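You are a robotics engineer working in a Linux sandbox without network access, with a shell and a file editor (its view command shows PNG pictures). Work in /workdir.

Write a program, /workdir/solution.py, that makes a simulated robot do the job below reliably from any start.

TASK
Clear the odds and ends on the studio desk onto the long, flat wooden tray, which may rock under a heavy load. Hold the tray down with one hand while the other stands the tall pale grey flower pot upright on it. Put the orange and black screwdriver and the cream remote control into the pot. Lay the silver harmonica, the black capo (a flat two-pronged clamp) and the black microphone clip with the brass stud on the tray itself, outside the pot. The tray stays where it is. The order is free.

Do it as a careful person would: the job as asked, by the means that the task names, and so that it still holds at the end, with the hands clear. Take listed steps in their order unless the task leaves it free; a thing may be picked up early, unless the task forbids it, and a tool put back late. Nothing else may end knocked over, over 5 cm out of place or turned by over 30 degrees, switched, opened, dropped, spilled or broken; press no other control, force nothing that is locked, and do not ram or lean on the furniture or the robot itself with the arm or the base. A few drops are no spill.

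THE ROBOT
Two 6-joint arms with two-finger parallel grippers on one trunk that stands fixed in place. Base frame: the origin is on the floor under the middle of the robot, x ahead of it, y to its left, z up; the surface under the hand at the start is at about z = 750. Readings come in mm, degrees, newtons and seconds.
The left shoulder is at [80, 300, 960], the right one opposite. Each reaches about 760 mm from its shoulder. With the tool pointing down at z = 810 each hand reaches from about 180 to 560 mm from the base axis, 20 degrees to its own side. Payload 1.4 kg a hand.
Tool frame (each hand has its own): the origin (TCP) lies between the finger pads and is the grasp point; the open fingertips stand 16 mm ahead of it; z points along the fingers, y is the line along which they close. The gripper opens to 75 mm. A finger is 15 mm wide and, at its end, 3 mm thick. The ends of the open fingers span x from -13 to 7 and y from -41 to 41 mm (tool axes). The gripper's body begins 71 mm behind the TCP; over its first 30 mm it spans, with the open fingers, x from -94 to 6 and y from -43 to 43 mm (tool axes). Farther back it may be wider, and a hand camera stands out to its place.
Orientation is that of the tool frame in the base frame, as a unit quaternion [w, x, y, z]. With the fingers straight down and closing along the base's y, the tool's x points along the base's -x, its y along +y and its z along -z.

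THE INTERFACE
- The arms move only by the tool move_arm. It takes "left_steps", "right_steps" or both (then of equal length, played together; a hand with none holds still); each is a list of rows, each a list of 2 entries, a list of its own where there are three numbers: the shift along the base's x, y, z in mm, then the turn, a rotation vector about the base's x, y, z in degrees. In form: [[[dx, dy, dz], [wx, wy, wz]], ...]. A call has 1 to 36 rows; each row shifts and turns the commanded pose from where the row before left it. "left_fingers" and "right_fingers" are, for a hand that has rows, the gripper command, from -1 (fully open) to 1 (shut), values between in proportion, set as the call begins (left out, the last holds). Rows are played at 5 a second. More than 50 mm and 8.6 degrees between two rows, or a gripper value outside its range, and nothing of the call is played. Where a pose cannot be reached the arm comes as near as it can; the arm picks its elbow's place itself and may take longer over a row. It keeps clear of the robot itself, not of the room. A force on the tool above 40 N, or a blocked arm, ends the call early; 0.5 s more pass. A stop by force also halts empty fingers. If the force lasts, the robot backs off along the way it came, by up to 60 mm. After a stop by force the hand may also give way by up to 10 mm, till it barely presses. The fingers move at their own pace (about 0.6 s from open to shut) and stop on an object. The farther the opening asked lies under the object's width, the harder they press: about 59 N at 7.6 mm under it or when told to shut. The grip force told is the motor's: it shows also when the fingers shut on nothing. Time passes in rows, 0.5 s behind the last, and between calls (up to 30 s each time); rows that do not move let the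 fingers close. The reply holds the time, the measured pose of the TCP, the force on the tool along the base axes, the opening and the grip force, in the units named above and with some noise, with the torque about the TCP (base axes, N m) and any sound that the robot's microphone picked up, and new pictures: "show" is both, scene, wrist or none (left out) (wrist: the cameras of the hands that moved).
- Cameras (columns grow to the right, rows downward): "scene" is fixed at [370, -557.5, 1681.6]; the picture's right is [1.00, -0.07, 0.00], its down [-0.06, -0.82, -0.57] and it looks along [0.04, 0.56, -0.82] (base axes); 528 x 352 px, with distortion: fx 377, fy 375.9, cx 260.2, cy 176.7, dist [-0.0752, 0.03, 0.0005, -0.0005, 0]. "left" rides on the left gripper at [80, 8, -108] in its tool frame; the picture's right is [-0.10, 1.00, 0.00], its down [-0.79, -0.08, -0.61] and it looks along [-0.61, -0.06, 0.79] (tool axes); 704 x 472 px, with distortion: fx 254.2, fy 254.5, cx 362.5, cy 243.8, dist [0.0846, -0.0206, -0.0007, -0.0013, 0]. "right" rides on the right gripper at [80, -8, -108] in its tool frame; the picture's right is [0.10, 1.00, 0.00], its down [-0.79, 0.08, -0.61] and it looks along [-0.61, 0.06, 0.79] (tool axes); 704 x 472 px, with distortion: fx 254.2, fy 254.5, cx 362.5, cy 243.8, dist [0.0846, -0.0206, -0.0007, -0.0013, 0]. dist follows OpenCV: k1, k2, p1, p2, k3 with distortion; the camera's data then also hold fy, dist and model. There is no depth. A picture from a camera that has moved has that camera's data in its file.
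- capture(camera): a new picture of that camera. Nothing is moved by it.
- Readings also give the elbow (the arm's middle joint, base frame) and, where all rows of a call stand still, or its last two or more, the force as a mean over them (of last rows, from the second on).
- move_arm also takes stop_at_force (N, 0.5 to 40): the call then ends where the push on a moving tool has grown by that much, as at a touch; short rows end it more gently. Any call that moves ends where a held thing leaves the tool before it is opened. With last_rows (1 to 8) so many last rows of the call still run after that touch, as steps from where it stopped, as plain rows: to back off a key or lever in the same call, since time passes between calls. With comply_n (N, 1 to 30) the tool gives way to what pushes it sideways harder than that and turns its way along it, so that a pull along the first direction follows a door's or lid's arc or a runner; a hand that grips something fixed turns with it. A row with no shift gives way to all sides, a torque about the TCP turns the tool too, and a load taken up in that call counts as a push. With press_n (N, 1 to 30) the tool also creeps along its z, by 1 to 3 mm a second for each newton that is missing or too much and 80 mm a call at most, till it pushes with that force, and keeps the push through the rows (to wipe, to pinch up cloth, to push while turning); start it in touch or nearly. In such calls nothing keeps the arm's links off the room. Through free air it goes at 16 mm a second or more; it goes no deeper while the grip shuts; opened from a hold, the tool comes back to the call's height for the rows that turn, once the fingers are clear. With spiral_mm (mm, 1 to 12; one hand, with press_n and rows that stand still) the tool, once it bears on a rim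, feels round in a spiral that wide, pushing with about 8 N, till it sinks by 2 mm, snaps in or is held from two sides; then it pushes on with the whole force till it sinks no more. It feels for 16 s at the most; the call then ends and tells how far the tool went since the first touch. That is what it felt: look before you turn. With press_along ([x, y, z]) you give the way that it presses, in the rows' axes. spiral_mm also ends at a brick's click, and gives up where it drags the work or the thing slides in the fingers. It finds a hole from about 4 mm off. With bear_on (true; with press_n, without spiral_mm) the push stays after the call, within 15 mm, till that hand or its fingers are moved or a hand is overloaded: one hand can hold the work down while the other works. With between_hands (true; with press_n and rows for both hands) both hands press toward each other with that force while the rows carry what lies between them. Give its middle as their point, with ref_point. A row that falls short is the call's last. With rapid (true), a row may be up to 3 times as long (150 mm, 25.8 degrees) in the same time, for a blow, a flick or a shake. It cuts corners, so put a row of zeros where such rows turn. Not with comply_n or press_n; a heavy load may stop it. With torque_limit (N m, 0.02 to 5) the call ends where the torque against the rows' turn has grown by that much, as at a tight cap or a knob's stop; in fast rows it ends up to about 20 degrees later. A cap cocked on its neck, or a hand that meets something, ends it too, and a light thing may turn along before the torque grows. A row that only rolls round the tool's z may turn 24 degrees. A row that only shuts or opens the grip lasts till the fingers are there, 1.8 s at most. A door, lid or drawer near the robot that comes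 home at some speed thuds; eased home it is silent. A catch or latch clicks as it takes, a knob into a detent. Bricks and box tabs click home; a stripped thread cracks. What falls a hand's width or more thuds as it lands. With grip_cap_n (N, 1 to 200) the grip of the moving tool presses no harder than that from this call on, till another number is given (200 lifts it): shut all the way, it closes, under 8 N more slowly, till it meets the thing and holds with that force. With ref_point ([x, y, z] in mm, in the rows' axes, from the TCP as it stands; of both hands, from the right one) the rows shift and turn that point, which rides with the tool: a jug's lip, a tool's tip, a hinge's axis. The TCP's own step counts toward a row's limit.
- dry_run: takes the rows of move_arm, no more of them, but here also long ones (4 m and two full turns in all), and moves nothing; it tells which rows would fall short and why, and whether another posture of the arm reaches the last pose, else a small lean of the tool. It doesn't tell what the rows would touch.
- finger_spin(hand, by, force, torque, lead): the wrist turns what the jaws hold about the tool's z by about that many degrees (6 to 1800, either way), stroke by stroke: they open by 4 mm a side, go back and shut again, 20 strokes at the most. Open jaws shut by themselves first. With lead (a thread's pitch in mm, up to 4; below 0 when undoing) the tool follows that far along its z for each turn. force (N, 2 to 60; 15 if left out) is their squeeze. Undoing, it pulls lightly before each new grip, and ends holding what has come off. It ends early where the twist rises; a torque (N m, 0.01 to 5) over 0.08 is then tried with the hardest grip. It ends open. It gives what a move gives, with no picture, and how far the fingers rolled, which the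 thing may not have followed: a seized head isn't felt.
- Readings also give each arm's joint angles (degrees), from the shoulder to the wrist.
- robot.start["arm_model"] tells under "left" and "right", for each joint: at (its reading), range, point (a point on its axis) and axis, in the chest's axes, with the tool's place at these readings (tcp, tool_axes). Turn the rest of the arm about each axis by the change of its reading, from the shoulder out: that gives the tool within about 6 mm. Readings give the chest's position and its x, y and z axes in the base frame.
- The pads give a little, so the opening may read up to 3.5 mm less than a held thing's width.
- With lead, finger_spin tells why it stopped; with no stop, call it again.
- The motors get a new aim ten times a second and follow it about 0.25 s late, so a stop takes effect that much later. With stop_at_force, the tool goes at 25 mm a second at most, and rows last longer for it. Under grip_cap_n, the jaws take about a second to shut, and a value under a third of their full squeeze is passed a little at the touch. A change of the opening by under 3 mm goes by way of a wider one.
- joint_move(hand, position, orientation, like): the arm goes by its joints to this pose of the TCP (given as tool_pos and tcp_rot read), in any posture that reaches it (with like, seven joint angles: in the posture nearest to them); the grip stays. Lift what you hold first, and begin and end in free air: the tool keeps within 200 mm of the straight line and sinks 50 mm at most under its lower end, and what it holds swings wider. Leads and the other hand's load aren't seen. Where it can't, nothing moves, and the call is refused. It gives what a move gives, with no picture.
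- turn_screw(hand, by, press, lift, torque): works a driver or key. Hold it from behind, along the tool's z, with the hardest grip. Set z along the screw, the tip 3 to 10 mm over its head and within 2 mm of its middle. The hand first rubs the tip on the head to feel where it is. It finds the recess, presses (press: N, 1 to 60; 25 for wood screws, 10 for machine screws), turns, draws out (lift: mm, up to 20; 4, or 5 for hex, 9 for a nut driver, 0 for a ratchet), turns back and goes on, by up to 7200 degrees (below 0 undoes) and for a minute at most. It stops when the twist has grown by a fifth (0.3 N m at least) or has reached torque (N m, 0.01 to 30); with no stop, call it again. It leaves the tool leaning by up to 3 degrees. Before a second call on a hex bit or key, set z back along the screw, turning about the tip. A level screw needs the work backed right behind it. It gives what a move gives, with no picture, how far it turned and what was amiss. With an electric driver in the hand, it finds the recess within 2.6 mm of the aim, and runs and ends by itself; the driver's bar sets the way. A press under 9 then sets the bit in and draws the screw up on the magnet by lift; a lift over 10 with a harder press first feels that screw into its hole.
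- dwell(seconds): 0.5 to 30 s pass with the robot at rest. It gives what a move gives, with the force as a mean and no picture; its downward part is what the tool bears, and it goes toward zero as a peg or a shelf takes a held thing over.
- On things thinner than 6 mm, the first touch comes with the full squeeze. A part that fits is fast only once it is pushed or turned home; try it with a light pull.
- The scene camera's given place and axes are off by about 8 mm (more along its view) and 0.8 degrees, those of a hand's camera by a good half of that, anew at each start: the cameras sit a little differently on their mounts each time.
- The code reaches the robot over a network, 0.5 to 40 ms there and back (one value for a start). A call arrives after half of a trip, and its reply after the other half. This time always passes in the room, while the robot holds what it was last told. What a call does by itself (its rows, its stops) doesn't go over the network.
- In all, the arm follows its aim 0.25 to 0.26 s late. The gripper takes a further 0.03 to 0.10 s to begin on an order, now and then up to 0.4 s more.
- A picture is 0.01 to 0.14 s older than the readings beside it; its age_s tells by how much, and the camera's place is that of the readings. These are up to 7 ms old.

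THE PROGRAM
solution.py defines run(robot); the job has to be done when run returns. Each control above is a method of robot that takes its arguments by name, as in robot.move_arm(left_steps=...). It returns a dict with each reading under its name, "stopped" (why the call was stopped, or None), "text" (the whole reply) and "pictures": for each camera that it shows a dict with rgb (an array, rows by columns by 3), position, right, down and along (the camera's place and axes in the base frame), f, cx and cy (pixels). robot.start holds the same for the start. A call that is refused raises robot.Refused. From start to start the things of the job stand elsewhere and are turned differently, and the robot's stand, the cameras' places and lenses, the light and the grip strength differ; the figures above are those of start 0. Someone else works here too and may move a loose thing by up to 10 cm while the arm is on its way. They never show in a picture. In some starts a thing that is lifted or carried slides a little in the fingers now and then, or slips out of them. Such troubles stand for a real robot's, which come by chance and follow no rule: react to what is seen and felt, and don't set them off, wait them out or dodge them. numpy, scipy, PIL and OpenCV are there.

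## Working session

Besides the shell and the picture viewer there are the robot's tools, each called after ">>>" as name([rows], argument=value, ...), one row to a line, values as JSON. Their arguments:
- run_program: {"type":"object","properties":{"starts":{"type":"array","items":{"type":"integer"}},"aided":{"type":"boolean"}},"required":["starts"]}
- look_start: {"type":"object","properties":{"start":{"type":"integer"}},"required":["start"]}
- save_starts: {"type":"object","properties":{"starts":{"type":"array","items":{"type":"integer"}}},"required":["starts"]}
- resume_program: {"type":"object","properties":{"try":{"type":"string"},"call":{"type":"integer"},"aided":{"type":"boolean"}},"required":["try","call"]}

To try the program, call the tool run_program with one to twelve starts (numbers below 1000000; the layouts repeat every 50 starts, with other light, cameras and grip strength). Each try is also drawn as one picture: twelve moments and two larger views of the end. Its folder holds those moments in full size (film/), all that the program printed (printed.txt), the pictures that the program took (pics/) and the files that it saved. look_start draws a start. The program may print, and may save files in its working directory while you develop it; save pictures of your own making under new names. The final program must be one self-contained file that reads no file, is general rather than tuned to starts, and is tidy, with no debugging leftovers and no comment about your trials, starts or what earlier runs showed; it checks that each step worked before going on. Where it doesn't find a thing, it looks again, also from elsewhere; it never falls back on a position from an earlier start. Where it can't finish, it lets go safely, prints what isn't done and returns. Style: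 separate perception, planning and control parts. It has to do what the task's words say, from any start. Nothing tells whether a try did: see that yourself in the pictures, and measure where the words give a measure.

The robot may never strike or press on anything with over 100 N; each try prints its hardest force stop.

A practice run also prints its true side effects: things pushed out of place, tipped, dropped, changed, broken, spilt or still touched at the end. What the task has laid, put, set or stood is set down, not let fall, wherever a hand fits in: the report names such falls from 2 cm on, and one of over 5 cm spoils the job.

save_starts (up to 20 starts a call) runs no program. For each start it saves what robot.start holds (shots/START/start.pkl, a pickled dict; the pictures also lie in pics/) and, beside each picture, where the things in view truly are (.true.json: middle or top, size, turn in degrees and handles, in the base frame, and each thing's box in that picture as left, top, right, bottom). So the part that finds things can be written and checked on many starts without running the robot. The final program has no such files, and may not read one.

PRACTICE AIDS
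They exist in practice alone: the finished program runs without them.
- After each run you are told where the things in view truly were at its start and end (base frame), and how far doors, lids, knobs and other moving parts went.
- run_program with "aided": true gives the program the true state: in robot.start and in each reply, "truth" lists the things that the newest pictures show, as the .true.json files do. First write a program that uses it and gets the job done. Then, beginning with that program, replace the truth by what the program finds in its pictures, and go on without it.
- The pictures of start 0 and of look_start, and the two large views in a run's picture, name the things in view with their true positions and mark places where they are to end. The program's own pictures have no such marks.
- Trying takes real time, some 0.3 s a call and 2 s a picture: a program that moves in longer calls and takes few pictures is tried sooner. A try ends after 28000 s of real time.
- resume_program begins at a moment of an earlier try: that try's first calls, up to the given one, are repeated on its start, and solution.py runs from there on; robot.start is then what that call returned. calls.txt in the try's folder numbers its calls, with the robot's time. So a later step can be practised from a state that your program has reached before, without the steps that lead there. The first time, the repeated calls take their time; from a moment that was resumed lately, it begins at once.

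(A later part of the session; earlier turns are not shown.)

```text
truly, at the start (base frame, mm): capo middle [624.0, 2.0, 756.0], turned -90.0 degrees; keyboard tray middle [500.0, 40.0, 757.0], turned -90.0 degrees; flower pot middle [670.0, -120.0, 843.0], turned -90.0 degrees; cross screwdriver middle [630.0, 150.0, 765.0], turned -90.0 degrees; remote control middle [450.0, -255.0, 755.0], turned 4.0 degrees; harmonica middle [448.0, 293.0, 760.0], turned 178.0 degrees; microphone clip middle [550.0, 302.0, 765.0], turned -90.0 degrees; fifth c mini keyboard key middle [481.0, 370.0, 767.0], turned to -0.0 degrees (shut 0.0, open 3.0); play key middle [521.0, -301.0, 779.0], slid to -0.0 (shut 0.0, open 3.0); stop key middle [521.0, -273.0, 779.0], slid to -0.0 (shut 0.0, open 3.0); record key middle [521.0, -329.0, 779.0], slid to -0.0 (shut 0.0, open 3.0); fourth b mini keyboard key middle [479.0, 388.0, 767.0], turned to -0.0 degrees (shut 0.0, open 3.0); fourth a mini keyboard key middle [476.0, 407.0, 767.0], turned to -0.0 degrees (shut 0.0, open 3.0); fourth a sharp mini keyboard key middle [498.0, 397.0, 773.0], turned to -0.0 degrees (shut 0.0, open 3.0); fourth g mini keyboard key middle [476.0, 425.0, 767.0], turned to -0.0 degrees (shut 0.0, open 3.0); fourth g sharp mini keyboard key middle [499.0, 415.0, 773.0], turned to -0.0 degrees (shut 0.0, open 3.0)
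truly, at the end (base frame, mm): capo middle [515.0, 92.0, 764.0], turned -2.0 degrees; keyboard tray middle [501.0, 40.0, 757.0], turned -90.0 degrees; flower pot middle [524.0, -69.0, 851.0], turned -77.0 degrees; cross screwdriver middle [521.0, -73.0, 862.0], turned 138.0 degrees; harmonica middle [507.0, 229.0, 768.0], turned 179.0 degrees; microphone clip middle [500.0, 171.0, 773.0], turned -93.0 degrees; fifth c mini keyboard key middle [481.0, 370.0, 767.0], turned to -0.0 degrees (shut 0.0, open 3.0); fourth b mini keyboard key middle [479.0, 388.0, 767.0], turned to -0.0 degrees (shut 0.0, open 3.0); fourth a mini keyboard key middle [476.0, 407.0, 767.0], turned to -0.0 degrees (shut 0.0, open 3.0); fourth g mini keyboard key middle [476.0, 425.0, 767.0], turned to -0.0 degrees (shut 0.0, open 3.0); fourth a sharp mini keyboard key middle [498.0, 397.0, 773.0], turned to -0.0 degrees (shut 0.0, open 3.0); third c piano key middle [364.0, 325.0, 669.0], turned to -0.0 degrees (shut 0.0, open 4.0); third d piano key middle [356.0, 300.0, 668.0], turned to -0.0 degrees (shut 0.0, open 4.0); second b piano key middle [364.0, 346.0, 669.0], turned to -0.0 degrees (shut 0.0, open 4.0); third c sharp piano key middle [406.0, 312.0, 682.0], turned to -0.0 degrees (shut 0.0, open 4.0); second a sharp piano key middle [406.0, 359.0, 682.0], turned to -0.0 degrees (shut 0.0, open 4.0)
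truly, parts that move: fifth c mini keyboard key turns from 0 (shut) to 3 (open) degrees: -0 at the start, -0 to -0 on the way, -0 at the end; play key slides from 0 (shut) to 3 (open) mm: -0 at the start, -0 to -0 on the way, -0 at the end; stop key slides from 0 (shut) to 3 (open) mm: -0 at the start, -0 to -0 on the way, -0 at the end; record key slides from 0 (shut) to 3 (open) mm: -0 at the start, -0 to -0 on the way, -0 at the end; fourth b mini keyboard key turns from 0 (shut) to 3 (open) degrees: -0 at the start, -0 to -0 on the way, -0 at the end; fourth a mini keyboard key turns from 0 (shut) to 3 (open) degrees: -0 at the start, -0 to -0 on the way, -0 at the end; fourth a sharp mini keyboard key turns from 0 (shut) to 3 (open) degrees: -0 at the start, -0 to -0 on the way, -0 at the end; fourth g mini keyboard key turns from 0 (shut) to 3 (open) degrees: -0 at the start, -0 to -0 on the way, -0 at the end
All is done.

start 107: the program ran to its end; ended at 410 s after 127 calls; force stops 0; side effects: none; picture: runs/025_start107/film.png
truly, at the start (base frame, mm): capo middle [574.0, -98.0, 756.0], turned -90.0 degrees; keyboard tray middle [450.0, -60.0, 757.0], turned -90.0 degrees; flower pot middle [619.0, -233.0, 843.0], turned -88.0 degrees; cross screwdriver middle [580.0, 50.0, 765.0], turned -90.0 degrees; remote control middle [372.0, -380.0, 755.0], turned 169.0 degrees; harmonica middle [385.0, 219.0, 760.0], turned -90.0 degrees; microphone clip middle [591.0, 209.0, 765.0], turned -132.0 degrees; fourth a mini keyboard key middle [426.0, 307.0, 767.0], turned to -0.0 degrees (shut 0.0, open 3.0); fourth b mini keyboard key middle [429.0, 288.0, 767.0], turned to -0.0 degrees (shut 0.0, open 3.0); fourth a sharp mini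 keyboard key middle [448.0, 297.0, 773.0], turned to -0.0 degrees (shut 0.0, open 3.0); fourth g mini keyboard key middle [426.0, 325.0, 767.0], turned to -0.0 degrees (shut 0.0, open 3.0); fourth g sharp mini keyboard key middle [449.0, 315.0, 773.0], turned to -0.0 degrees (shut 0.0, open 3.0); fifth c mini keyboard key middle [431.0, 270.0, 767.0], turned to -0.0 degrees (shut 0.0, open 3.0); fourth f sharp mini keyboard key middle [450.0, 333.0, 773.0], turned to -0.0 degrees (shut 0.0, open 3.0); fourth f mini keyboard key middle [431.0, 344.0, 767.0], turned to -0.0 degrees (shut 0.0, open 3.0); fourth e mini keyboard key middle [431.0, 359.0, 767.0], turned to -0.0 degrees (shut 0.0, open 3.0)
truly, at the end (base frame, mm): capo middle [463.0, -20.0, 764.0], turned -90.0 degrees; keyboard tray middle [451.0, -61.0, 757.0], turned -90.0 degrees; flower pot middle [474.0, -162.0, 851.0], turned -73.0 degrees; cross screwdriver middle [466.0, -166.0, 862.0], turned 120.0 degrees; harmonica middle [463.0, 131.0, 768.0], turned 0.0 degrees; microphone clip middle [461.0, 60.0, 773.0], turned -116.0 degrees; fourth g mini keyboard key middle [426.0, 325.0, 767.0], turned to -0.0 degrees (shut 0.0, open 3.0); fourth a mini keyboard key middle [426.0, 307.0, 767.0], turned to -0.0 degrees (shut 0.0, open 3.0); fourth f mini keyboard key middle [431.0, 344.0, 767.0], turned to -0.0 degrees (shut 0.0, open 3.0); fourth e mini keyboard key middle [431.0, 359.0, 767.0], turned to -0.0 degrees (shut 0.0, open 3.0); fourth b mini keyboard key middle [429.0, 288.0, 767.0], turned to -0.0 degrees (shut 0.0, open 3.0); fourth d mini keyboard key middle [428.0, 379.0, 767.0], turned to -0.0 degrees (shut 0.0, open 3.0); fifth c mini keyboard key middle [431.0, 270.0, 767.0],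 turned to -0.0 degrees (shut 0.0, open 3.0); fourth f sharp mini keyboard key middle [450.0, 333.0, 773.0], turned to -0.0 degrees (shut 0.0, open 3.0); fourth g sharp mini keyboard key middle [449.0, 315.0, 773.0], turned to -0.0 degrees (shut 0.0, open 3.0); fourth a sharp mini keyboard key middle [448.0, 297.0, 773.0], turned to -0.0 degrees (shut 0.0, open 3.0)
truly, parts that move: fourth a mini keyboard key turns from 0 (shut) to 3 (open) degrees: -0 at the start, -0 to -0 on the way, -0 at the end; fourth b mini keyboard key turns from 0 (shut) to 3 (open) degrees: -0 at the start, -0 to -0 on the way, -0 at the end; fourth a sharp mini keyboard key turns from 0 (shut) to 3 (open) degrees: -0 at the start, -0 to -0 on the way, -0 at the end; fourth g mini keyboard key turns from 0 (shut) to 3 (open) degrees: -0 at the start, -0 to -0 on the way, -0 at the end; fourth g sharp mini keyboard key turns from 0 (shut) to 3 (open) degrees: -0 at the start, -0 to -0 on the way, -0 at the end; fifth c mini keyboard key turns from 0 (shut) to 3 (open) degrees: -0 at the start, -0 to -0 on the way, -0 at the end; fourth f sharp mini keyboard key turns from 0 (shut) to 3 (open) degrees: -0 at the start, -0 to -0 on the way, -0 at the end; fourth f mini keyboard key turns from 0 (shut) to 3 (open) degrees: -0 at the start, -0 to -0 on the way, -0 at the end
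Setback: the pot slipped out
Setback: stopped in row 2 (right hand): the held thing left the tool; the commanded pose is now the measured one
All is done.

start 108: the program ran to its end; ended at 335 s after 105 calls; force stops 0; side effects: none; picture: runs/025_start108/film.png
truly, at the start (base frame, mm): capo middle [574.0, -98.0, 756.0], turned -90.0 degrees; keyboard tray middle [450.0, -60.0, 757.0], turned -90.0 degrees; flower pot middle [620.0, -220.0, 843.0], turned -90.0 degrees; cross screwdriver middle [580.0, 50.0, 765.0], turned -90.0 degrees; remote control middle [379.0, -391.0, 755.0], turned 153.0 degrees; harmonica middle [385.0, 219.0, 760.0], turned -90.0 degrees; microphone clip middle [606.0, 211.0, 765.0], turned 143.0 degrees; fourth a mini keyboard key middle [426.0, 307.0, 767.0], turned to -0.0 degrees (shut 0.0, open 3.0); fourth b mini keyboard key middle [429.0, 288.0, 767.0], turned to -0.0 degrees (shut 0.0, open 3.0); fourth a sharp mini keyboard key middle [448.0, 297.0, 773.0], turned to -0.0 degrees (shut 0.0, open 3.0); fourth g mini keyboard key middle [426.0, 325.0, 767.0], turned to -0.0 degrees (shut 0.0, open 3.0); fourth g sharp mini keyboard key middle [449.0, 315.0, 773.0], turned to -0.0 degrees (shut 0.0, open 3.0); fifth c mini keyboard key middle [431.0, 270.0, 767.0], turned to -0.0 degrees (shut 0.0, open 3.0); fourth f sharp mini keyboard key middle [450.0, 333.0, 773.0], turned to -0.0 degrees (shut 0.0, open 3.0); fourth f mini keyboard key middle [431.0, 344.0, 767.0], turned to -0.0 degrees (shut 0.0, open 3.0); fourth e mini keyboard key middle [431.0, 359.0, 767.0], turned to -0.0 degrees (shut 0.0, open 3.0)
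truly, at the end (base frame, mm): capo middle [465.0, -17.0, 764.0], turned -90.0 degrees; keyboard tray middle [450.0, -60.0, 757.0], turned -90.0 degrees; flower pot middle [470.0, -170.0, 851.0], turned -79.0 degrees; cross screwdriver middle [447.0, -150.0, 860.0], turned -50.0 degrees; harmonica middle [460.0, 129.0, 768.0], turned 2.0 degrees; microphone clip middle [463.0, 70.0, 773.0], turned 177.0 degrees; fourth g mini keyboard key middle [426.0, 325.0, 767.0], turned to -0.0 degrees (shut 0.0, open 3.0); fourth a mini keyboard key middle [426.0, 307.0, 767.0], turned to -0.0 degrees (shut 0.0, open 3.0); fourth f mini keyboard key middle [431.0, 344.0, 767.0], turned to -0.0 degrees (shut 0.0, open 3.0); fourth e mini keyboard key middle [431.0, 359.0, 767.0], turned to -0.0 degrees (shut 0.0, open 3.0); fourth b mini keyboard key middle [429.0, 288.0, 767.0], turned to -0.0 degrees (shut 0.0, open 3.0); fourth d mini keyboard key middle [428.0, 379.0, 767.0], turned to -0.0 degrees (shut 0.0, open 3.0); fourth f sharp mini keyboard key middle [450.0, 333.0, 773.0], turned to -0.0 degrees (shut 0.0, open 3.0); fourth g sharp mini keyboard key middle [449.0, 315.0, 773.0], turned to -0.0 degrees (shut 0.0, open 3.0); fifth c mini keyboard key middle [431.0, 270.0, 767.0], turned to -0.0 degrees (shut 0.0, open 3.0); fourth a sharp mini keyboard key middle [448.0, 297.0, 773.0], turned to -0.0 degrees (shut 0.0, open 3.0)
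truly, parts that move: fourth a mini keyboard key turns from 0 (shut) to 3 (open) degrees: -0 at the start, -0 to -0 on the way, -0 at the end; fourth b mini keyboard key turns from 0 (shut) to 3 (open) degrees: -0 at the start, -0 to -0 on the way, -0 at the end; fourth a sharp mini keyboard key turns from 0 (shut) to 3 (open) degrees: -0 at the start, -0 to -0 on the way, -0 at the end; fourth g mini keyboard key turns from 0 (shut) to 3 (open) degrees: -0 at the start, -0 to -0 on the way, -0 at the end; fourth g sharp mini keyboard key turns from 0 (shut) to 3 (open) degrees: -0 at the start, -0 to -0 on the way, -0 at the end; fifth c mini keyboard key turns from 0 (shut) to 3 (open) degrees: -0 at the start, -0 to -0 on the way, -0 at the end; fourth f sharp mini keyboard key turns from 0 (shut) to 3 (open) degrees: -0 at the start, -0 to -0 on the way, -0 at the end; fourth f mini keyboard key turns from 0 (shut) to 3 (open) degrees: -0 at the start, -0 to -0 on the way, -0 at the end
All is done.

start 109: the program ran to its end; ended at 353 s after 106 calls; force stops 0; side effects: none; picture: runs/025_start109/film.png
truly, at the start (base frame, mm): capo middle [524.0, -48.0, 756.0], turned -90.0 degrees; keyboard tray middle [400.0, -10.0, 757.0], turned -90.0 degrees; flower pot middle [570.0, -170.0, 843.0], turned -90.0 degrees; cross screwdriver middle [528.0, 144.0, 765.0], turned 89.0 degrees; remote control middle [335.0, -315.0, 755.0], turned 0.0 degrees; harmonica middle [335.0, 269.0, 760.0], turned -90.0 degrees; microphone clip middle [450.0, 252.0, 765.0], turned -90.0 degrees; stop key middle [421.0, -323.0, 779.0], slid to -0.0 (shut 0.0, open 3.0); play key middle [421.0, -351.0, 779.0], slid to -0.0 (shut 0.0, open 3.0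); fifth c mini keyboard key middle [381.0, 320.0, 767.0], turned to -0.0 degrees (shut 0.0, open 3.0); fourth a sharp mini keyboard key middle [398.0, 347.0, 773.0], turned to -0.0 degrees (shut 0.0, open 3.0); fourth b mini keyboard key middle [379.0, 338.0, 767.0], turned to -0.0 degrees (shut 0.0, open 3.0); fourth g sharp mini keyboard key middle [399.0, 365.0, 773.0], turned to -0.0 degrees (shut 0.0, open 3.0); solo key middle [472.0, -323.0, 779.0], slid to -0.0 (shut 0.0, open 3.0); record key middle [421.0, -379.0, 779.0], slid to -0.0 (shut 0.0, open 3.0); fourth a mini keyboard key middle [376.0, 357.0, 767.0], turned to -0.0 degrees (shut 0.0, open 3.0)
truly, at the end (base frame, mm): capo middle [424.0, 42.0, 764.0], turned -86.0 degrees; keyboard tray middle [400.0, -10.0, 757.0], turned -90.0 degrees; flower pot middle [418.0, -117.0, 851.0], turned -66.0 degrees; cross screwdriver middle [422.0, -115.0, 854.0], turned 140.0 degrees; harmonica middle [406.0, 181.0, 768.0], turned 2.0 degrees; microphone clip middle [422.0, 123.0, 773.0], turned -92.0 degrees; fourth b mini keyboard key middle [383.0, 337.0, 767.0], turned to -0.0 degrees (shut 0.0, open 3.0); fourth a mini keyboard key middle [380.0, 357.0, 767.0], turned to -0.0 degrees (shut 0.0, open 3.0); fifth c mini keyboard key middle [385.0, 320.0, 767.0], turned to -0.0 degrees (shut 0.0, open 3.0); fourth g mini keyboard key middle [380.0, 375.0, 767.0], turned to -0.0 degrees (shut 0.0, open 3.0); fourth a sharp mini keyboard key middle [403.0, 347.0, 773.0], turned to -0.0 degrees (shut 0.0, open 3.0); fourth g sharp mini keyboard key middle [403.0, 365.0, 773.0], turned to -0.0 degrees (shut 0.0, open 3.0); fourth f mini keyboard key middle [384.0, 394.0, 767.0], turned to -0.0 degrees (shut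 0.0, open 3.0); fourth f sharp mini keyboard key middle [403.0, 383.0, 773.0], turned to -0.0 degrees (shut 0.0, open 3.0); fourth e mini keyboard key middle [385.0, 409.0, 767.0], turned to -0.0 degrees (shut 0.0, open 3.0); fourth d mini keyboard key middle [381.0, 429.0, 767.0], turned to -0.0 degrees (shut 0.0, open 3.0)
truly, parts that move: stop key slides from 0 (shut) to 3 (open) mm: -0 at the start, -0 to -0 on the way, -0 at the end; play key slides from 0 (shut) to 3 (open) mm: -0 at the start, -0 to -0 on the way, -0 at the end; fifth c mini keyboard key turns from 0 (shut) to 3 (open) degrees: -0 at the start, -0 to -0 on the way, -0 at the end; fourth a sharp mini keyboard key turns from 0 (shut) to 3 (open) degrees: -0 at the start, -0 to -0 on the way, -0 at the end; fourth b mini keyboard key turns from 0 (shut) to 3 (open) degrees: -0 at the start, -0 to -0 on the way, -0 at the end; fourth g sharp mini keyboard key turns from 0 (shut) to 3 (open) degrees: -0 at the start, -0 to -0 on the way, -0 at the end; solo key slides from 0 (shut) to 3 (open) mm: -0 at the start, -0 to -0 on the way, -0 at the end; record key slides from 0 (shut) to 3 (open) mm: -0 at the start, -0 to -0 on the way, -0 at the end
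All is done.

start 111: the program ran to its end; ended at 362 s after 110 calls; force stops 0; side effects: none; picture: runs/025_start111/film.png
truly, at the start (base frame, mm): capo middle [624.0, -48.0, 756.0], turned -90.0 degrees; keyboard tray middle [500.0, -10.0, 757.0], turned -90.0 degrees; flower pot middle [670.0, -170.0, 843.0], turned -90.0 degrees; cross screwdriver middle [624.0, 106.0, 765.0], turned -88.0 degrees; remote control middle [448.0, -345.0, 755.0], turned -174.0 degrees; harmonica middle [435.0, 269.0, 760.0], turned -90.0 degrees; microphone clip middle [550.0, 252.0, 765.0], turned -90.0 degrees; fifth c mini keyboard key middle [481.0, 320.0, 767.0], turned to -0.0 degrees (shut 0.0, open 3.0); fourth b mini keyboard key middle [479.0, 338.0, 767.0], turned to -0.0 degrees (shut 0.0, open 3.0); fourth a mini keyboard key middle [476.0, 357.0, 767.0], turned to -0.0 degrees (shut 0.0, open 3.0); fourth a sharp mini keyboard key middle [498.0, 347.0, 773.0], turned to -0.0 degrees (shut 0.0, open 3.0); fourth g mini keyboard key middle [476.0, 375.0, 767.0], turned to -0.0 degrees (shut 0.0, open 3.0); stop key middle [521.0, -323.0, 779.0], slid to -0.0 (shut 0.0, open 3.0); fourth g sharp mini keyboard key middle [499.0, 365.0, 773.0], turned to -0.0 degrees (shut 0.0, open 3.0); play key middle [521.0, -351.0, 779.0], slid to -0.0 (shut 0.0, open 3.0); fourth f mini keyboard key middle [481.0, 394.0, 767.0], turned to -0.0 degrees (shut 0.0, open 3.0)
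truly, at the end (base frame, mm): capo middle [529.0, 47.0, 764.0], turned -89.0 degrees; keyboard tray middle [500.0, -10.0, 757.0], turned -90.0 degrees; flower pot middle [527.0, -123.0, 851.0], turned -77.0 degrees; cross screwdriver middle [525.0, -127.0, 854.0], turned 148.0 degrees; harmonica middle [518.0, 180.0, 768.0], turned 0.0 degrees; microphone clip middle [512.0, 123.0, 773.0], turned -92.0 degrees; fourth a mini keyboard key middle [476.0, 357.0, 767.0], turned to -0.0 degrees (shut 0.0, open 3.0); fourth b mini keyboard key middle [479.0, 338.0, 767.0], turned to -0.0 degrees (shut 0.0, open 3.0); fifth c mini keyboard key middle [481.0, 320.0, 767.0], turned to -0.0 degrees (shut 0.0, open 3.0); fourth g mini keyboard key middle [476.0, 375.0, 767.0], turned to -0.0 degrees (shut 0.0, open 3.0); fourth f mini keyboard key middle [481.0, 394.0, 767.0], turned to -0.0 degrees (shut 0.0, open 3.0); fourth a sharp mini keyboard key middle [498.0, 347.0, 773.0], turned to -0.0 degrees (shut 0.0, open 3.0); fourth g sharp mini keyboard key middle [499.0, 365.0, 773.0], turned to -0.0 degrees (shut 0.0, open 3.0); fourth e mini keyboard key middle [481.0, 409.0, 767.0], turned to -0.0 degrees (shut 0.0, open 3.0); fourth f sharp mini keyboard key middle [500.0, 383.0, 773.0], turned to -0.0 degrees (shut 0.0, open 3.0); fourth d mini keyboard key middle [478.0, 429.0, 767.0], turned to -0.0 degrees (shut 0.0, open 3.0)
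truly, parts that move: fifth c mini keyboard key turns from 0 (shut) to 3 (open) degrees: -0 at the start, -0 to -0 on the way, -0 at the end; fourth b mini keyboard key turns from 0 (shut) to 3 (open) degrees: -0 at the start, -0 to -0 on the way, -0 at the end; fourth a mini keyboard key turns from 0 (shut) to 3 (open) degrees: -0 at the start, -0 to -0 on the way, -0 at the end; fourth a sharp mini keyboard key turns from 0 (shut) to 3 (open) degrees: -0 at the start, -0 to -0 on the way, -0 at the end; fourth g mini keyboard key turns from 0 (shut) to 3 (open) degrees: -0 at the start, -0 to -0 on the way, -0 at the end; stop key slides from 0 (shut) to 3 (open) mm: -0 at the start, -0 to -0 on the way, -0 at the end; fourth g sharp mini keyboard key turns from 0 (shut) to 3 (open) degrees: -0 at the start, -0 to -0 on the way, -0 at the end; play key slides from 0 (shut) to 3 (open) mm: -0 at the start, -0 to -0 on the way, -0 at the end
All is done.

start 112: the program ran to its end; ended at 335 s after 104 calls; force stops 0; side effects: none; picture: runs/025_start112/film.png
truly, at the start (base frame, mm): capo middle [624.0, -48.0, 756.0], turned -90.0 degrees; keyboard tray middle [500.0, -10.0, 757.0], turned -90.0 degrees; flower pot middle [670.0, -170.0, 843.0], turned -90.0 degrees; cross screwdriver middle [630.0, 100.0, 765.0], turned -90.0 degrees; remote control middle [434.0, -413.0, 755.0], turned 25.0 degrees; harmonica middle [435.0, 269.0, 760.0], turned -90.0 degrees; microphone clip middle [568.0, 263.0, 765.0], turned 179.0 degrees; fifth c mini keyboard key middle [481.0, 320.0, 767.0], turned to -0.0 degrees (shut 0.0, open 3.0); fourth b mini keyboard key middle [479.0, 338.0, 767.0], turned to -0.0 degrees (shut 0.0, open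 3.0); fourth a mini keyboard key middle [476.0, 357.0, 767.0], turned to -0.0 degrees (shut 0.0, open 3.0); fourth a sharp mini keyboard key middle [498.0, 347.0, 773.0], turned to -0.0 degrees (shut 0.0, open 3.0); fourth g mini keyboard key middle [476.0, 375.0, 767.0], turned to -0.0 degrees (shut 0.0, open 3.0); stop key middle [521.0, -323.0, 779.0], slid to -0.0 (shut 0.0, open 3.0); fourth g sharp mini keyboard key middle [499.0, 365.0, 773.0], turned to -0.0 degrees (shut 0.0, open 3.0); play key middle [521.0, -351.0, 779.0], slid to -0.0 (shut 0.0, open 3.0); fourth f mini keyboard key middle [481.0, 394.0, 767.0], turned to -0.0 degrees (shut 0.0, open 3.0)
truly, at the end (base frame, mm): capo middle [525.0, 35.0, 764.0], turned -90.0 degrees; keyboard tray middle [500.0, -10.0, 757.0], turned -90.0 degrees; flower pot middle [528.0, -117.0, 851.0], turned -76.0 degrees; cross screwdriver middle [560.0, -109.0, 865.0], turned -179.0 degrees; harmonica middle [512.0, 180.0, 768.0], turned 1.0 degrees; microphone clip middle [507.0, 118.0, 773.0], turned 178.0 degrees; fourth a mini keyboard key middle [476.0, 357.0, 767.0], turned to -0.0 degrees (shut 0.0, open 3.0); fourth b mini keyboard key middle [479.0, 338.0, 767.0], turned to -0.0 degrees (shut 0.0, open 3.0); fifth c mini keyboard key middle [481.0, 320.0, 767.0], turned to -0.0 degrees (shut 0.0, open 3.0); fourth g mini keyboard key middle [476.0, 375.0, 767.0], turned to -0.0 degrees (shut 0.0, open 3.0); fourth f mini keyboard key middle [481.0, 394.0, 767.0], turned to -0.0 degrees (shut 0.0, open 3.0); fourth a sharp mini keyboard key middle [498.0, 347.0, 773.0], turned to -0.0 degrees (shut 0.0, open 3.0); fourth g sharp mini keyboard key middle [499.0, 365.0, 773.0], turned to -0.0 degrees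 (shut 0.0, open 3.0); fourth e mini keyboard key middle [481.0, 409.0, 767.0], turned to -0.0 degrees (shut 0.0, open 3.0); fourth f sharp mini keyboard key middle [500.0, 383.0, 773.0], turned to -0.0 degrees (shut 0.0, open 3.0); fourth d mini keyboard key middle [478.0, 429.0, 767.0], turned to -0.0 degrees (shut 0.0, open 3.0)
truly, parts that move: fifth c mini keyboard key turns from 0 (shut) to 3 (open) degrees: -0 at the start, -0 to -0 on the way, -0 at the end; fourth b mini keyboard key turns from 0 (shut) to 3 (open) degrees: -0 at the start, -0 to -0 on the way, -0 at the end; fourth a mini keyboard key turns from 0 (shut) to 3 (open) degrees: -0 at the start, -0 to -0 on the way, -0 at the end; fourth a sharp mini keyboard key turns from 0 (shut) to 3 (open) degrees: -0 at the start, -0 to -0 on the way, -0 at the end; fourth g mini keyboard key turns from 0 (shut) to 3 (open) degrees: -0 at the start, -0 to -0 on the way, -0 at the end; stop key slides from 0 (shut) to 3 (open) mm: -0 at the start, -0 to -0 on the way, -0 at the end; fourth g sharp mini keyboard key turns from 0 (shut) to 3 (open) degrees: -0 at the start, -0 to -0 on the way, -0 at the end; play key slides from 0 (shut) to 3 (open) mm: -0 at the start, -0 to -0 on the way, -0 at the end
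All is done.
```

```bash
cd /workdir && for s in 103 109 105; do echo == $s; grep -n -m1 -A16 "^plan harmonica" runs/025_start$s/debug.txt | cut -c1-170 | head -19; done; grep -h verify runs/025_*/debug.txt | awk '{print $2,$(NF-1),$NF}' | sort | uniq -c | sort -k2,3 | head -40 | tr '\n' ';'; cat dev/potlooks.py
```

```text
== 103
15:plan harmonica (-110, 14) left 2.4 w28 o58 skew0 [387 271 768 y-89 l0 t-4] 18.4s
16-    7 park r t44 [233 -300 920 y0 l5 t0] e [-1.7 -1.   0.6  0.1 -0.2 -0. ] w 75.3 b [ 0 -4  4 -2  1 -2]
17-    8 approach l t48 [387 269 827 y-89 l0 t-3] e [ 0.7 -1.4 -1.  -0.2 -0.3 -0.4] w 58.0 b [ 0  1 -1 -4 -1 -4]
18-  find harmonica [388.3 267.   89.8] q0.73 v0 pic 8 own [-0.  -1.2  1.4  0.  -0.   0.3]
19-    9 pick_up l t51 [389 271 804 y-90 l0 t-3] e [ 0.2 -0.2 -1.3 -0.1 -0.2 -0.3] w 58.0 b [ 0  1 -1 -4 -1 -4]
20-    10 pick_up l t52 [390 271 779 y-90 l0 t-3] e [ 0.7  0.2 -1.1  0.1 -0.1 -0.3] w 58.0 b [ 0  1 -1 -4 -1 -4]
21-    11 pick_up l t54 [390 271 769 y-90 l0 t-3] e [ 1.5 -0.2  8.   0.1 -0.4  0. ] w 58.0 b [ 0  1 -1 -4 -1 -4]
22-  touch 1.1
23-    12 pick_up l t56 [390 271 769 y-90 l0 t-3] e [-0.  -0.1  2.7 -0.  -0.   0. ] w 58.0 b [ 0  1 -1 -4 -1 -4]
24-  grip 27.4 of 28
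25-    14 pick_up l t59 [392 271 813 y-90 l0 t-3] e [ 1.9 -0.1 -0.2 -0.1 -0.4 -0.2] w 27.4 b [ 0  1 -1  0 -1 -4]
26-    15 transfer l t64 [459 180 821 y0 l0 t-4] e [ 0.1 -0.8  0.2 -0.1 -0.  -0.6] w 27.4 b [ 0  1 -1  0 -1  0]
27-    16 set_down l t65 [459 182 789 y0 l0 t-4] e [-0.3  1.1  1.2 -0.  -0.2  0.1] w 27.4 b [ 0  1 -1  0 -1  0]
28-    17 set_down l t67 [459 180 778 y0 l0 t-4] e [-0.2 -0.8  8.8 -0.  -0.2  0.2] w 27.4 b [ 0  1 -1  0 -1  0]
29-  touch 1.8
30-    18 set_down l t68 [459 180 778 y0 l0 t-4] e [-0.   0.   0.3  0.   0.  -0. ] w 27.4 b [ 0  1 -1  0 -1  0]
31-    20 set_down l t72 [458 180 835 y0 l0 t-3] e [-0.2  0.5 -2.   0.2  0.2  0.1] w 50.4 b [ 0 -3 -1  0 -1 -1]
== 109
15:plan harmonica (-110, 14) left 2.4 w28 o58 skew0 [334 274 768 y-88 l0 t-4] 25.6s
16-    7 park r t44 [236 -301 919 y0 l5 t0] e [ 1.4 -1.1 -0.8 -0.3 -0.9 -0. ] w 75.1 b [ 0 -2  3 -1  0  1]
17-    8 approach l t48 [333 274 827 y-88 l0 t-4] e [-0.8 -0.3 -0.9  0.3  0.1 -0.2] w 57.8 b [ 0  1 -2  1  2 -1]
18-  find harmonica [333.2 266.2  90.4] q0.75 v0 pic 8 own [-1.3 -1.  -0.   0.  -0.   0.1]
19-    9 pick_up l t51 [333 270 805 y-89 l0 t-4] e [-0.2 -0.3 -0.7  0.2  0.2 -0.1] w 57.8 b [ 0  1 -1  0  0 -2]
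20-    10 pick_up l t52 [333 271 779 y-89 l0 t-4] e [-0.9  0.8 -0.4 -0.   0.3 -0. ] w 57.8 b [ 0  1 -1  0  0 -2]
21-    11 pick_up l t54 [332 270 768 y-89 l0 t-4] e [-1.3  0.3  7.2  0.7  0.  -0.1] w 58.0 b [ 0  1 -1  0  0 -2]
22-  touch 0.1
23-    12 pick_up l t55 [332 270 768 y-89 l0 t-4] e [-0.1  0.1  3.  -0.  -0.   0. ] w 57.7 b [ 0  1 -1  0  0 -2]
24-  grip 27.2 of 28
25-    14 pick_up l t59 [336 270 812 y-89 l0 t-3] e [ 1.   0.2 -0.5  0.1  0.1  0.1] w 27.2 b [ 0 -3 -1  0  0 -2]
26-    15 transfer l t64 [405 179 822 y0 l0 t-4] e [ 1.1 -0.4  1.8 -0.1 -0.2 -0.3] w 27.2 b [ 0 -1 -1  0  0  1]
27-    16 set_down l t65 [405 179 789 y1 l0 t-3] e [ 0.6 -1.2  1.2  0.  -0.1 -0. ] w 27.2 b [ 0 -1 -1  0  0  1]
28-    17 set_down l t67 [405 180 777 y1 l0 t-4] e [ 1.3  0.1  8.  -0.1  0.   0.2] w 27.2 b [ 0 -1 -1  0  0  1]
29-  touch 1.0
30-    18 set_down l t68 [405 180 777 y1 l0 t-4] e [-0.2  0.   0.4  0.   0.1 -0.1] w 27.2 b [ 0 -1 -1  0  0  1]
31-    20 set_down l t72 [406 179 837 y1 l0 t-4] e [ 0.3  0.4 -0.5  0.1  0.1  0. ] w 50.4 b [ 0 -3 -1  0  0  1]
== 105
18:plan harmonica (-110, 14) left 2.5 w28 o58 skew0 [389 273 766 y-90 l0 t0] 20.7s
19-    9 park r t71 [236 -299 921 y0 l5 t0] e [ 1.3  0.8  1.3 -0.  -0.5  0. ] w 75.2 b [-4  2 -1  0  0 -2]
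20-    10 approach l t75 [389 274 822 y-90 l0 t0] e [ 0.4  1.5 -3.6 -0.1 -0.   0. ] w 57.8 b [ 0  0  4 -7  1 -4]
21-  find harmonica [388.3 266.   90.4] q0.68 v0 pic 10 own [-0.3 -0.7  0.3  0.   0.1  0.2]
22-    11 pick_up l t78 [388 269 800 y-89 l0 t0] e [-0.1 -0.9 -3.1  0.1  0.2 -0.3] w 57.8 b [ 0  0  4 -7  1 -3]
23-    12 pick_up l t79 [385 271 776 y-89 l0 t0] e [-2.4  0.7 -1.8  0.   0.2  0.1] w 57.8 b [ 0  0  4 -7  1 -3]
24-    13 pick_up l t81 [384 271 766 y-89 l0 t0] e [-3.6  1.3  8.1  0.2 -0.   0.1] w 57.7 b [ 0  0  4 -7  1 -3]
25-  touch 1.0
26-    14 pick_up l t83 [384 271 767 y-89 l0 t0] e [ 0.1  0.3  1.9  0.  -0.2 -0.1] w 57.8 b [ 0  0  4 -7  1 -3]
27-  grip 27.4 of 28
28-    16 pick_up l t87 [385 272 809 y-89 l0 t0] e [ 0.6  0.7 -2.8  0.1  0.1  0. ] w 27.4 b [ 0 -6  4 -2  0 -3]
29-    17 transfer l t91 [461 178 821 y-1 l0 t0] e [ 0.5 -0.1  2.4 -0.3 -0.4 -0.3] w 27.4 b [1 0 1 1 0 1]
30-    18 set_down l t92 [460 178 785 y0 l0 t0] e [-0.6 -1.  -0.  -0.2  0.   0. ] w 27.4 b [1 0 1 1 0 1]
31-    19 set_down l t94 [460 179 777 y0 l0 t0] e [-0.5  0.  10.8 -0.2 -0.1 -0.2] w 27.4 b [1 0 1 1 0 1]
32-  touch 3.7
33-    20 set_down l t95 [459 178 778 y0 l0 t0] e [-0.4 -0.2  0.9 -0.  -0.  -0. ] w 27.4 b [1 0 1 1 0 1]
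34-    22 set_down l t99 [457 180 834 y0 l0 t0] e [-2.5  1.9 -3.7  0.1  0.5  0.1] w 50.5 b [ 1 -1 -7  4  0  1]
      1 capo q0.85 v0;      1 capo q0.86 v0;      3 capo q0.87 v0;      3 capo q0.88 v0;      3 capo q0.89 v0;      1 capo q0.91 v0;      1 clip q0.80 v0;      1 clip q0.81 v0;      2 clip q0.82 v0;      1 clip q0.83 v0;      3 clip q0.84 v0;      1 clip q0.85 v0;      2 clip q0.88 v0;      1 clip q0.90 v0;      2 harmonica q0.57 v0;      2 harmonica q0.59 v0;      2 harmonica q0.60 v0;      1 harmonica q0.61 v0;      2 harmonica q0.63 v0;      1 harmonica q0.64 v0;      1 harmonica q0.79 v0;      1 harmonica q0.83 v0;import sys, glob, cv2, numpy as np
tiles = []
for run in sys.argv[1:]:
    pics = sorted(glob.glob(f'/workdir/runs/{run}/pics/*.png'))
    pics = [p for p in pics if 'scene' not in p]
    im = cv2.imread(pics[-1])
    im = im[0:330, 190:540].copy()
    cv2.putText(im, run, (5, 320), cv2.FONT_HERSHEY_SIMPLEX, 0.6, (0, 255, 255), 2)
    tiles.append(im)
while len(tiles) % 4: tiles.append(np.zeros_like(tiles[0]))
cv2.imwrite('/workdir/pics/potlooks.png', np.vstack([np.hstack(tiles[i:i + 4]) for i in range(0, len(tiles), 4)]))
```

```bash
cd /workdir && sed -n 1,300p parts/e_plan.py
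```

```text
# =============================================================================
# Planning: grasps, places to set things down, and free ways between them
# =============================================================================

OPEN = 75.0
HOVER, LIFT = 60.0, 45.0
PARKED = {"left": pose([310, 330, 900], tool_axes(0, 5)), "right": pose([235, -300, 920], tool_axes(0, 5))}

# Sections of a finger: their place along the tool's z, the x of their back, their thickness, the clearance they need.
FINGER = np.array([(-58, -94, 25, 7), (-38, -67, 19, 5), (-18, -40, 13, 4),
                   (0, -18, 7.5, 3.5), (8, -12, 5, 3), (16, -7, 3, 3)])


def hand_points(width, levels=FINGER[:, 0]):
    """Points on the fingers and the gripper's body in tool axes, and the clearance that each of them needs."""
    points, margins = [], []
    for z, back, thick, margin in zip(*[np.interp(levels, FINGER[:, 0], column) for column in FINGER.T]):
        across = np.array([-1, 1])[:, None] * (width / 2 + np.array([0, thick]))
        points.append(box_corners(np.linspace(back, 7, 2 + int(7 - back) // 30), across.ravel(), [z]))
        margins += [margin] * len(points[-1])
    points.append(np.vstack([box_corners((-94, -60, -25, 8), (-17, 17), [-62]),
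                             box_corners((-94, -43, 8), (-50, 50), (-80, -101))]))
    return np.vstack(points), np.array(margins + [8] * len(points[-1]), float)


def outer_points(thing):
    """Points spread over a thing's outside, in its own axes."""
    if thing.name == "pot":
        return np.vstack([(POT_FOOT + (POT_RADIUS - POT_FOOT) * f) * CIRCLE[::2] + f * POT_HEIGHT * UP
                          for f in (0, 0.2, 0.6, 1)])
    points = []
    for _, corners in thing.parts:
        low, high = corners.min(0), corners.max(0)
        points.append(box_corners(*[np.linspace(a, b, 2 + int(b - a) // 28) for a, b in zip(low, high)]))
    points = np.vstack(points)
    return points[np.unique(np.round(points / 9), axis=0, return_index=True)[1]]


class Obstacles:
    """Distances to all that one arm has to keep clear of."""

    TOPS = DESK + np.array([8, 14.5, 21, 35, 50, 80, 112, 250, 700], np.float32)

    def __init__(self, desk, side, other_pose=None, without=()):
        self.desk, self.side = desk, side
        self.pot = None if "pot" in without else desk.things.get("pot")
        heights = desk.heights(without)
        layers = [cv2.distanceTransform((heights < below + 0.6).astype(np.uint8), cv2.DIST_L2, 5)
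                  for below in [DESK, *self.TOPS[:-1]]]
        self.layers = np.minimum(np.stack(layers, -1), 1000) * CELL
        other = PARKED[OTHER[side]] if other_pose is None else other_pose
        centres, radii = arm_spheres(OTHER[side], inverse_kinematics(OTHER[side], other))
        chosen, gripper = [1, 2, 4, 5, 7, 10, 15], apply(other, [[-5, 0, -10], [-40, 0, -65]])
        self.centres = np.vstack([centres[chosen], gripper, BOOM_MICROPHONE[0] + desk.anchor()])
        self.radii = np.r_[radii[chosen] + 15, 50, 85, [BOOM_MICROPHONE[1]] * len(BOOM_MICROPHONE[0])]

    def distance(self, points, ground=DESK, open_pot=False):
        """The surface of height ground, and all below it, is left out."""
        points, first = points.astype(np.float32), int(ground > DESK)
        i, j = plan_cell(points)
        above = np.maximum(points[..., 2:] - self.TOPS[first:], 0)
        distance = np.sqrt((self.layers[i, j, first:] ** 2 + above ** 2).min(-1))
        centres = self.centres.astype(np.float32)
        squares = (points ** 2).sum(-1, keepdims=True) - 2 * points @ centres.T + (centres ** 2).sum(-1)
        distance = np.minimum(distance, (np.sqrt(np.maximum(squares, 0)) - self.radii.astype(np.float32)).min(-1))
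        if self.pot is not None:
            height = points[..., 2] - self.pot.ground
            radius = np.interp(height, [0, POT_HEIGHT], [POT_FOOT, POT_RADIUS])
            outside = np.linalg.norm(points[..., :2] - self.pot.place[:2], axis=-1) - radius
            beside = np.maximum(outside, -outside - POT_WALL) if open_pot else outside
            distance = np.minimum(distance, np.hypot(np.maximum(beside, 0), np.maximum(height - POT_HEIGHT, 0)))
        return distance

    def apart(self, points):
        """The level distance to all that stands higher than the tray's lip."""
        return self.layers[(*plan_cell(points), 2)]

    def gaps(self, T, width, load=None, ground=DESK, open_pot=False):
        """For tool poses: the gap at each point of the hand, the arm and the load, its height, and the gap it needs."""
        hand, margins = hand_points(width)
        if load is not None:
            hand, margins = np.vstack([hand, load]), np.r_[margins, 4 + 0.04 * np.linalg.norm(load, axis=1)]
        centres, radii = arm_spheres(self.side, inverse_kinematics(self.side, T))
        points, radii = np.concatenate([apply(T, hand), centres], -2), np.r_[np.zeros(len(hand)), radii]
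        margins = np.r_[margins, [12] * 9, [8] * 7]
        return self.distance(points, ground, open_pot) - radii, points[..., 2] - radii - ground, margins

    def room(self, T, width, load=None, ground=DESK, open_pot=False):
        """The least gap as a multiple of the gap needed; fingers and load may touch the ground, and need less."""
        gaps, heights, margins = self.gaps(T, width, load, ground, open_pot)
        count = len(hand_points(width)[0])
        bulky = np.r_[np.nonzero(margins[:count] >= 5)[0], np.arange(-16, 0)]
        room = (np.minimum(gaps, 1.5 * heights)[..., bulky] / margins[bulky]).min(-1)
        return np.minimum((gaps / margins).min(-1), 3 * room - 2)

    def headroom(self, T):
        """The least gap between the arm and the other arm or the microphone."""
        centres, radii = arm_spheres(self.side, inverse_kinematics(self.side, T))
        distances = np.linalg.norm(centres[..., None, :] - self.centres, axis=-1)
        return (distances - self.radii - radii[:, None]).min((-1, -2))

    def reach(self, T):
        """How far the joints stay from their limits, in degrees."""
        margin = joint_margin(inverse_kinematics(self.side, T))
        near = margin > -12
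        if near.any():
            margin[near] = joint_margin(self.desk.calibration.joints(self.side, T[near]))
        return margin


def pulled_taut(corners, passable):
    """A way whose corners are drawn towards the straight line as far as it stays passable."""
    for share, k in itertools.product((0.5, 0.5, 0.25), range(1, len(corners) - 1)):
        before, corner, after = corners[k - 1:k + 2]
        chord = np.linspace(before, after, 11)
        corner = corner + share * (chord[np.argmin(np.linalg.norm(chord - corner, axis=1))] - corner)
        if passable(before, corner) and passable(corner, after):
            corners[k] = corner
    return corners


def route(obstacles, start, goal, width, load=None, urgent=False):
    """Tool poses from start to goal between which the joints can go straight, or None; a load is kept low."""
    side, random = obstacles.side, np.random.default_rng(1)
    ends = inverse_kinematics(side, np.stack([start, goal]))

    def slack(T):
        gaps, heights, margins = obstacles.gaps(T, width, load)
        return np.minimum(gaps, heights) - margins

    end_slack = slack(forward_kinematics(side, ends)) - 3

    def clear(T, spare):
        away = [np.linalg.norm(T[:, :3, 3] - end[:3, 3], axis=1)[:, None] for end in (start, goal)]
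        return (slack(T) >= np.minimum(np.minimum(*[s + 0.06 * d for s, d in zip(end_slack, away)]), spare)).all(-1)

    def passable(a, b, spare):
        return clear(forward_kinematics(side, np.linspace(a, b, 3 + int(abs(b - a).max() / 1.6))), spare).all()

    if passable(*ends, 14):
        return np.stack([start, goal])
    for spread, spare in ((0.5, 14), (1.0, 14), (1.3, 14), (0.25, 8), (0.8, 5))[:5 if urgent else 3]:
        along, size = np.clip(random.uniform(-0.4, 1.4, (900, 1)), 0, 1), spread * random.uniform(0.3, 1, (900, 1))
        nodes = ends[0] + along * (ends[1] - ends[0])
        moved = nudged(forward_kinematics(side, nodes), size * random.normal(size=(900, 6)) * [90, 90, 70, 16, 16, 24])
        nodes = np.where(random.random((900, 1)) < 0.6, inverse_kinematics(side, moved),
                         nodes + size * random.normal(size=(900, 6)) * 28)
        nodes = nodes[joint_margin(nodes) > 5]
        nodes = np.vstack([ends, nodes[clear(forward_kinematics(side, nodes), spare)][:130]])
        places = forward_kinematics(side, nodes)[:, :3, 3]
        too_high = np.maximum(places[:, 2] - places[:2, 2].max(), 0) * (load is not None)
        lengths, turns = (np.linalg.norm(points[:, None] - points, axis=-1) for points in (places, nodes))
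        costs = lengths + 2 * turns + 20 + 2 * too_high
        tested = set()
        for _ in range(350):
            before, way = dijkstra(costs, indices=0, return_predecessors=True)[1], [1]
            while way[-1] > 0:
                way.append(before[way[-1]])
            if way[-1] < 0:
                break
            for a, b in zip(way, way[1:]):
                if (a, b) not in tested and not passable(nodes[a], nodes[b], spare):
                    costs[a, b] = costs[b, a] = 0
                    break
                tested.add((a, b))
            else:
                corners = pulled_taut(nodes[way[::-1]], lambda a, b: passable(a, b, spare))
                return np.concatenate([start[None], forward_kinematics(side, corners[1:-1]), goal[None]])
    return None


# Ways to grip each thing, in its own axes: the place (x, y), the direction across which the fingers close, the
# width there, the widest opening to come with, the height that the fingertips have to get under, and the grip's merit.
GRIPS = {
    "screwdriver": [(x, 0, 0, 32, 58, 18, worth) for x, worth in ((-76, 1.3), (-60, 1.2), (-46, 1.0), (-24, 0.0))],
    "remote": [(x, 0, 0, 34, 60, 11, 1 + abs(x) / 80) for x in (-42, -28, -12, 12, 28, 42)],
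    "harmonica": [(x, 0, 0, 28, 58, 18, 1 - abs(x) / 80) for x in (-30, -15, 0, 15, 30)],
    "capo": [(4, 2, 90, 43, 66, 8, 0.9), (18, -12, 90, 16, 34, 9, 0.5), (18, -22, 90, 16, 36, 9, 0.4),
             (-15, -12, 79, 9, 30, 8, 0.4), (-17, -21, 79, 9, 32, 8, 0.3)],
    "clip": [(0, -8, 0, 52, OPEN, 20, 0.9), (0, -8, 90, 55, OPEN, 12, 0.6)],
}
NARROWER, TIGHT = 0.6, 0.4  # the factor between the plays of the openings tried, and the least room for a grasp
POT_GRIP_DEPTH, POT_SWING = 20.0, 11.0
# Limits for a thing that is let go in the pot, which the hand can't enter: its slant, and its end's way to the floor.
MAX_SLANT, MAX_FALL = {"remote": 38.0, "screwdriver": 26.0}, 115.0


class Grasp:
    """The tool's pose at a thing, and the thing's pose in the tool's axes once the fingers have shut."""

    def __init__(self, side, thing, T, skew, width, opening, score):
        self.side, self.thing, self.pose, self.skew = side, thing, T, skew
        self.width, self.opening, self.score = width, opening, score
        squared = pose(T[:3, 3], turn(2, -skew) @ T[:3, :3])
        self.in_hand = np.linalg.inv(squared) @ thing.pose
        self.load = apply(self.in_hand, outer_points(thing))

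    def room(self, obstacles):
        return obstacles.room(self.pose, self.opening, None, self.thing.ground, True)

    def released_at(self, T, ground):
        """The thing as it lies once the fingers have opened at this pose."""
        T = T @ self.in_hand
        return self.thing.at([T[0, 3], T[1, 3], np.degrees(np.arctan2(T[1, 0], T[0, 0]))], ground)

    def following(self, thing):
        """The same grasp of the thing as it has now been seen, or None if that is too different."""
        change = twist_between(self.thing.pose, thing.pose)
        if thing.parts is not self.thing.parts or np.linalg.norm(change) > 25:
            return None
        T = thing.pose @ np.linalg.inv(self.thing.pose) @ self.pose
        return Grasp(self.side, thing, T, self.skew, self.width, self.opening, self.score)


def unlikeness(in_hand, other):
    """How differently a thing lies in the hand; 1 is about 7 degrees or 20 mm."""
    return abs(in_hand - other)[..., :3, :].max(-2) @ [8, 4, 0, 0.05]


def options(*choices):
    return [a.ravel() for a in np.meshgrid(*choices, indexing="ij")]


def merit(obstacles, T, width, above, load=None, ground=DESK, open_pot=False, least=1.0):
    """Scores poses, to be reached from the given height, by room and reach; -inf where they won't do."""
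    score = np.full(len(T), -np.inf)
    reach = obstacles.reach(T)
    able = np.nonzero(reach > 1)[0]
    reach[able] = np.minimum(reach[able], 1 + obstacles.reach(shifted(T[able], above * UP)))
    able = np.nonzero(reach > 1)[0]
    room = obstacles.room(T[able], width, load, ground, open_pot)
    if above:
        fits = room >= least
        raised = shifted(T[able[fits]], above * UP)
        room[fits] = np.minimum(room[fits], 1.3 * obstacles.room(raised, width, load, ground, open_pot))
    score[able] = np.where(room >= least, 2 - 2 / np.clip(room, least, 4) + np.minimum(reach[able], 8) / 12, -np.inf)
    return score


def in_picture(camera, points):
    """The share of the points that a hand's camera has in its picture, above the fingers."""
    right, down, depth = np.moveaxis(apply(np.linalg.inv(camera), points), -1, 0)
    return ((abs(right) < 1.2 * depth) & (down > -0.85 * depth) & (down < 0.12 * depth)).mean(-1)


def grip_poses(thing, x, y, yaw, lean, tilt, height, opening):
    """Tool poses with the pads round a point of the thing and the lower fingertip on the ground."""
    R = tool_axes(yaw, lean, tilt)
    T = pose(apply(thing.pose, [[x, y, 0]]) - R @ [1.0, 0, 16] + 0.6 * height * tool_axes(yaw, lean) @ [0.5, 0, 1], R)
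    T[:, 2, 3] = thing.ground - (R[:, 2] @ hand_points(opening)[0].T).min(1)
    return T


def grasps(obstacles, thing, tried):
    """All ways to grasp a flat-lying thing with one hand, best first; those like one tried before rank lower."""
    desk, mirror, found = obstacles.desk, -1 if thing.parts is SHAPES["capo"][1] else 1, []
    skews = [-24, -12, 0, 12, 24] if thing.name == "capo" else [-10, 0, 10]
    choices = options(skews, [0, 180], np.arange(-30, 43, 6), np.arange(-28, 29, 4))
    boxy, outline = thing.name in ("remote", "harmonica"), apply(thing.pose, outer_points(thing))
    for grip, narrowing in itertools.product(GRIPS[thing.name], NARROWER ** np.arange(3)):
        x, y, direction, width, widest, height, worth = grip
        if thing.parts is SHAPES["clip"][1]:
            y, width = y / 3, min(width, 55 if direction else 42)
        opening, (skew, flip, lean, tilt) = width + narrowing * (widest - width), choices
        across, along = np.radians(tilt), np.radians(skew)
        bite = height - (width / 2 + 3 + (width / 2) * boxy) * abs(np.sin(across))
        play = opening * np.cos(across) - width / np.cos(along) - 12 * abs(np.tan(along))
        skew, flip, lean, tilt, bite, play = np.array([*choices, bite, play])[:, (bite > 3) & (play > 6)]
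        yaw = thing.place[2] + mirror * direction + skew + flip
        T = grip_poses(thing, x, mirror * y, yaw, lean, tilt, height, opening)
        score = merit(obstacles, T, opening, HOVER, ground=thing.ground, least=TIGHT)
        score += worth - 4 / np.minimum(bite, 12) - 9 / play - abs(skew) / 40 - abs(tilt) / 40 - (lean / 60) ** 2
        tips = apply(T, hand_points(opening, [8, 16])[0])  # one that hangs over an edge has to stay above it
        borne = on_tray(desk.tray, tips, 4) if thing.ground > DESK else tips[..., 0] > desk.front + 5
        able = np.isfinite(score) & (borne | (tips[..., 2] > thing.ground + 2.4)).all(1)
        T, score, skew = T[able], score[able], skew[able]
        score -= 2 * ramp(-np.minimum(*[obstacles.headroom(shifted(T, up * UP)) for up in (HOVER, 140)]), -45, 10)
        camera = shifted(T, HOVER * UP) @ desk.calibration.mounts[obstacles.side]
        score -= 2 * ramp(-in_picture(camera, outline), -0.6, -0.2)
        if thing.name in INTO_POT:  # it goes in deepest with its long end ahead of the fingers, on the camera's side
            score += -np.sign(x) * thing.pose[:3, 0] @ T[:, :3, :3] @ [0.2, 0, 0.8]
        score -= sum(0.5 * bell(unlikeness(np.linalg.inv(T) @ thing.pose, grasp.in_hand), 3) for grasp in tried)
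        found += [(*entry, width, opening) for entry in zip(score, T, skew)]
    found.sort(key=lambda entry: -entry[0])
    return (Grasp(obstacles.side, thing, *entry[1:], entry[0]) for entry in found)


def pot_grasps(obstacles, pot):
    """Ways to pinch the pot's rim, best first."""
    yaw, edge, lean = options(np.arange(-70, 71, 5), [-1, 1], np.arange(24, 55, 6))
    middle = apply(pot.pose, [[0, 0, POT_HEIGHT - POT_GRIP_DEPTH]])
    T = pose(middle + (POT_RADIUS - 4) * edge[:, None] * turn(2, yaw)[..., 1], tool_axes(yaw, lean))
    sideways = abs(inverse_kinematics(obstacles.side, T)[:, 4] - 90)
    score = merit(obstacles, T, 52, HOVER, open_pot=True) - abs(lean - 42) / 30 - sideways / 40
    return (Grasp(obstacles.side, pot, T[k], 0, 9, 52, score[k]) for k in np.argsort(-score) if np.isfinite(score[k]))


def flat_middle(desk):
```

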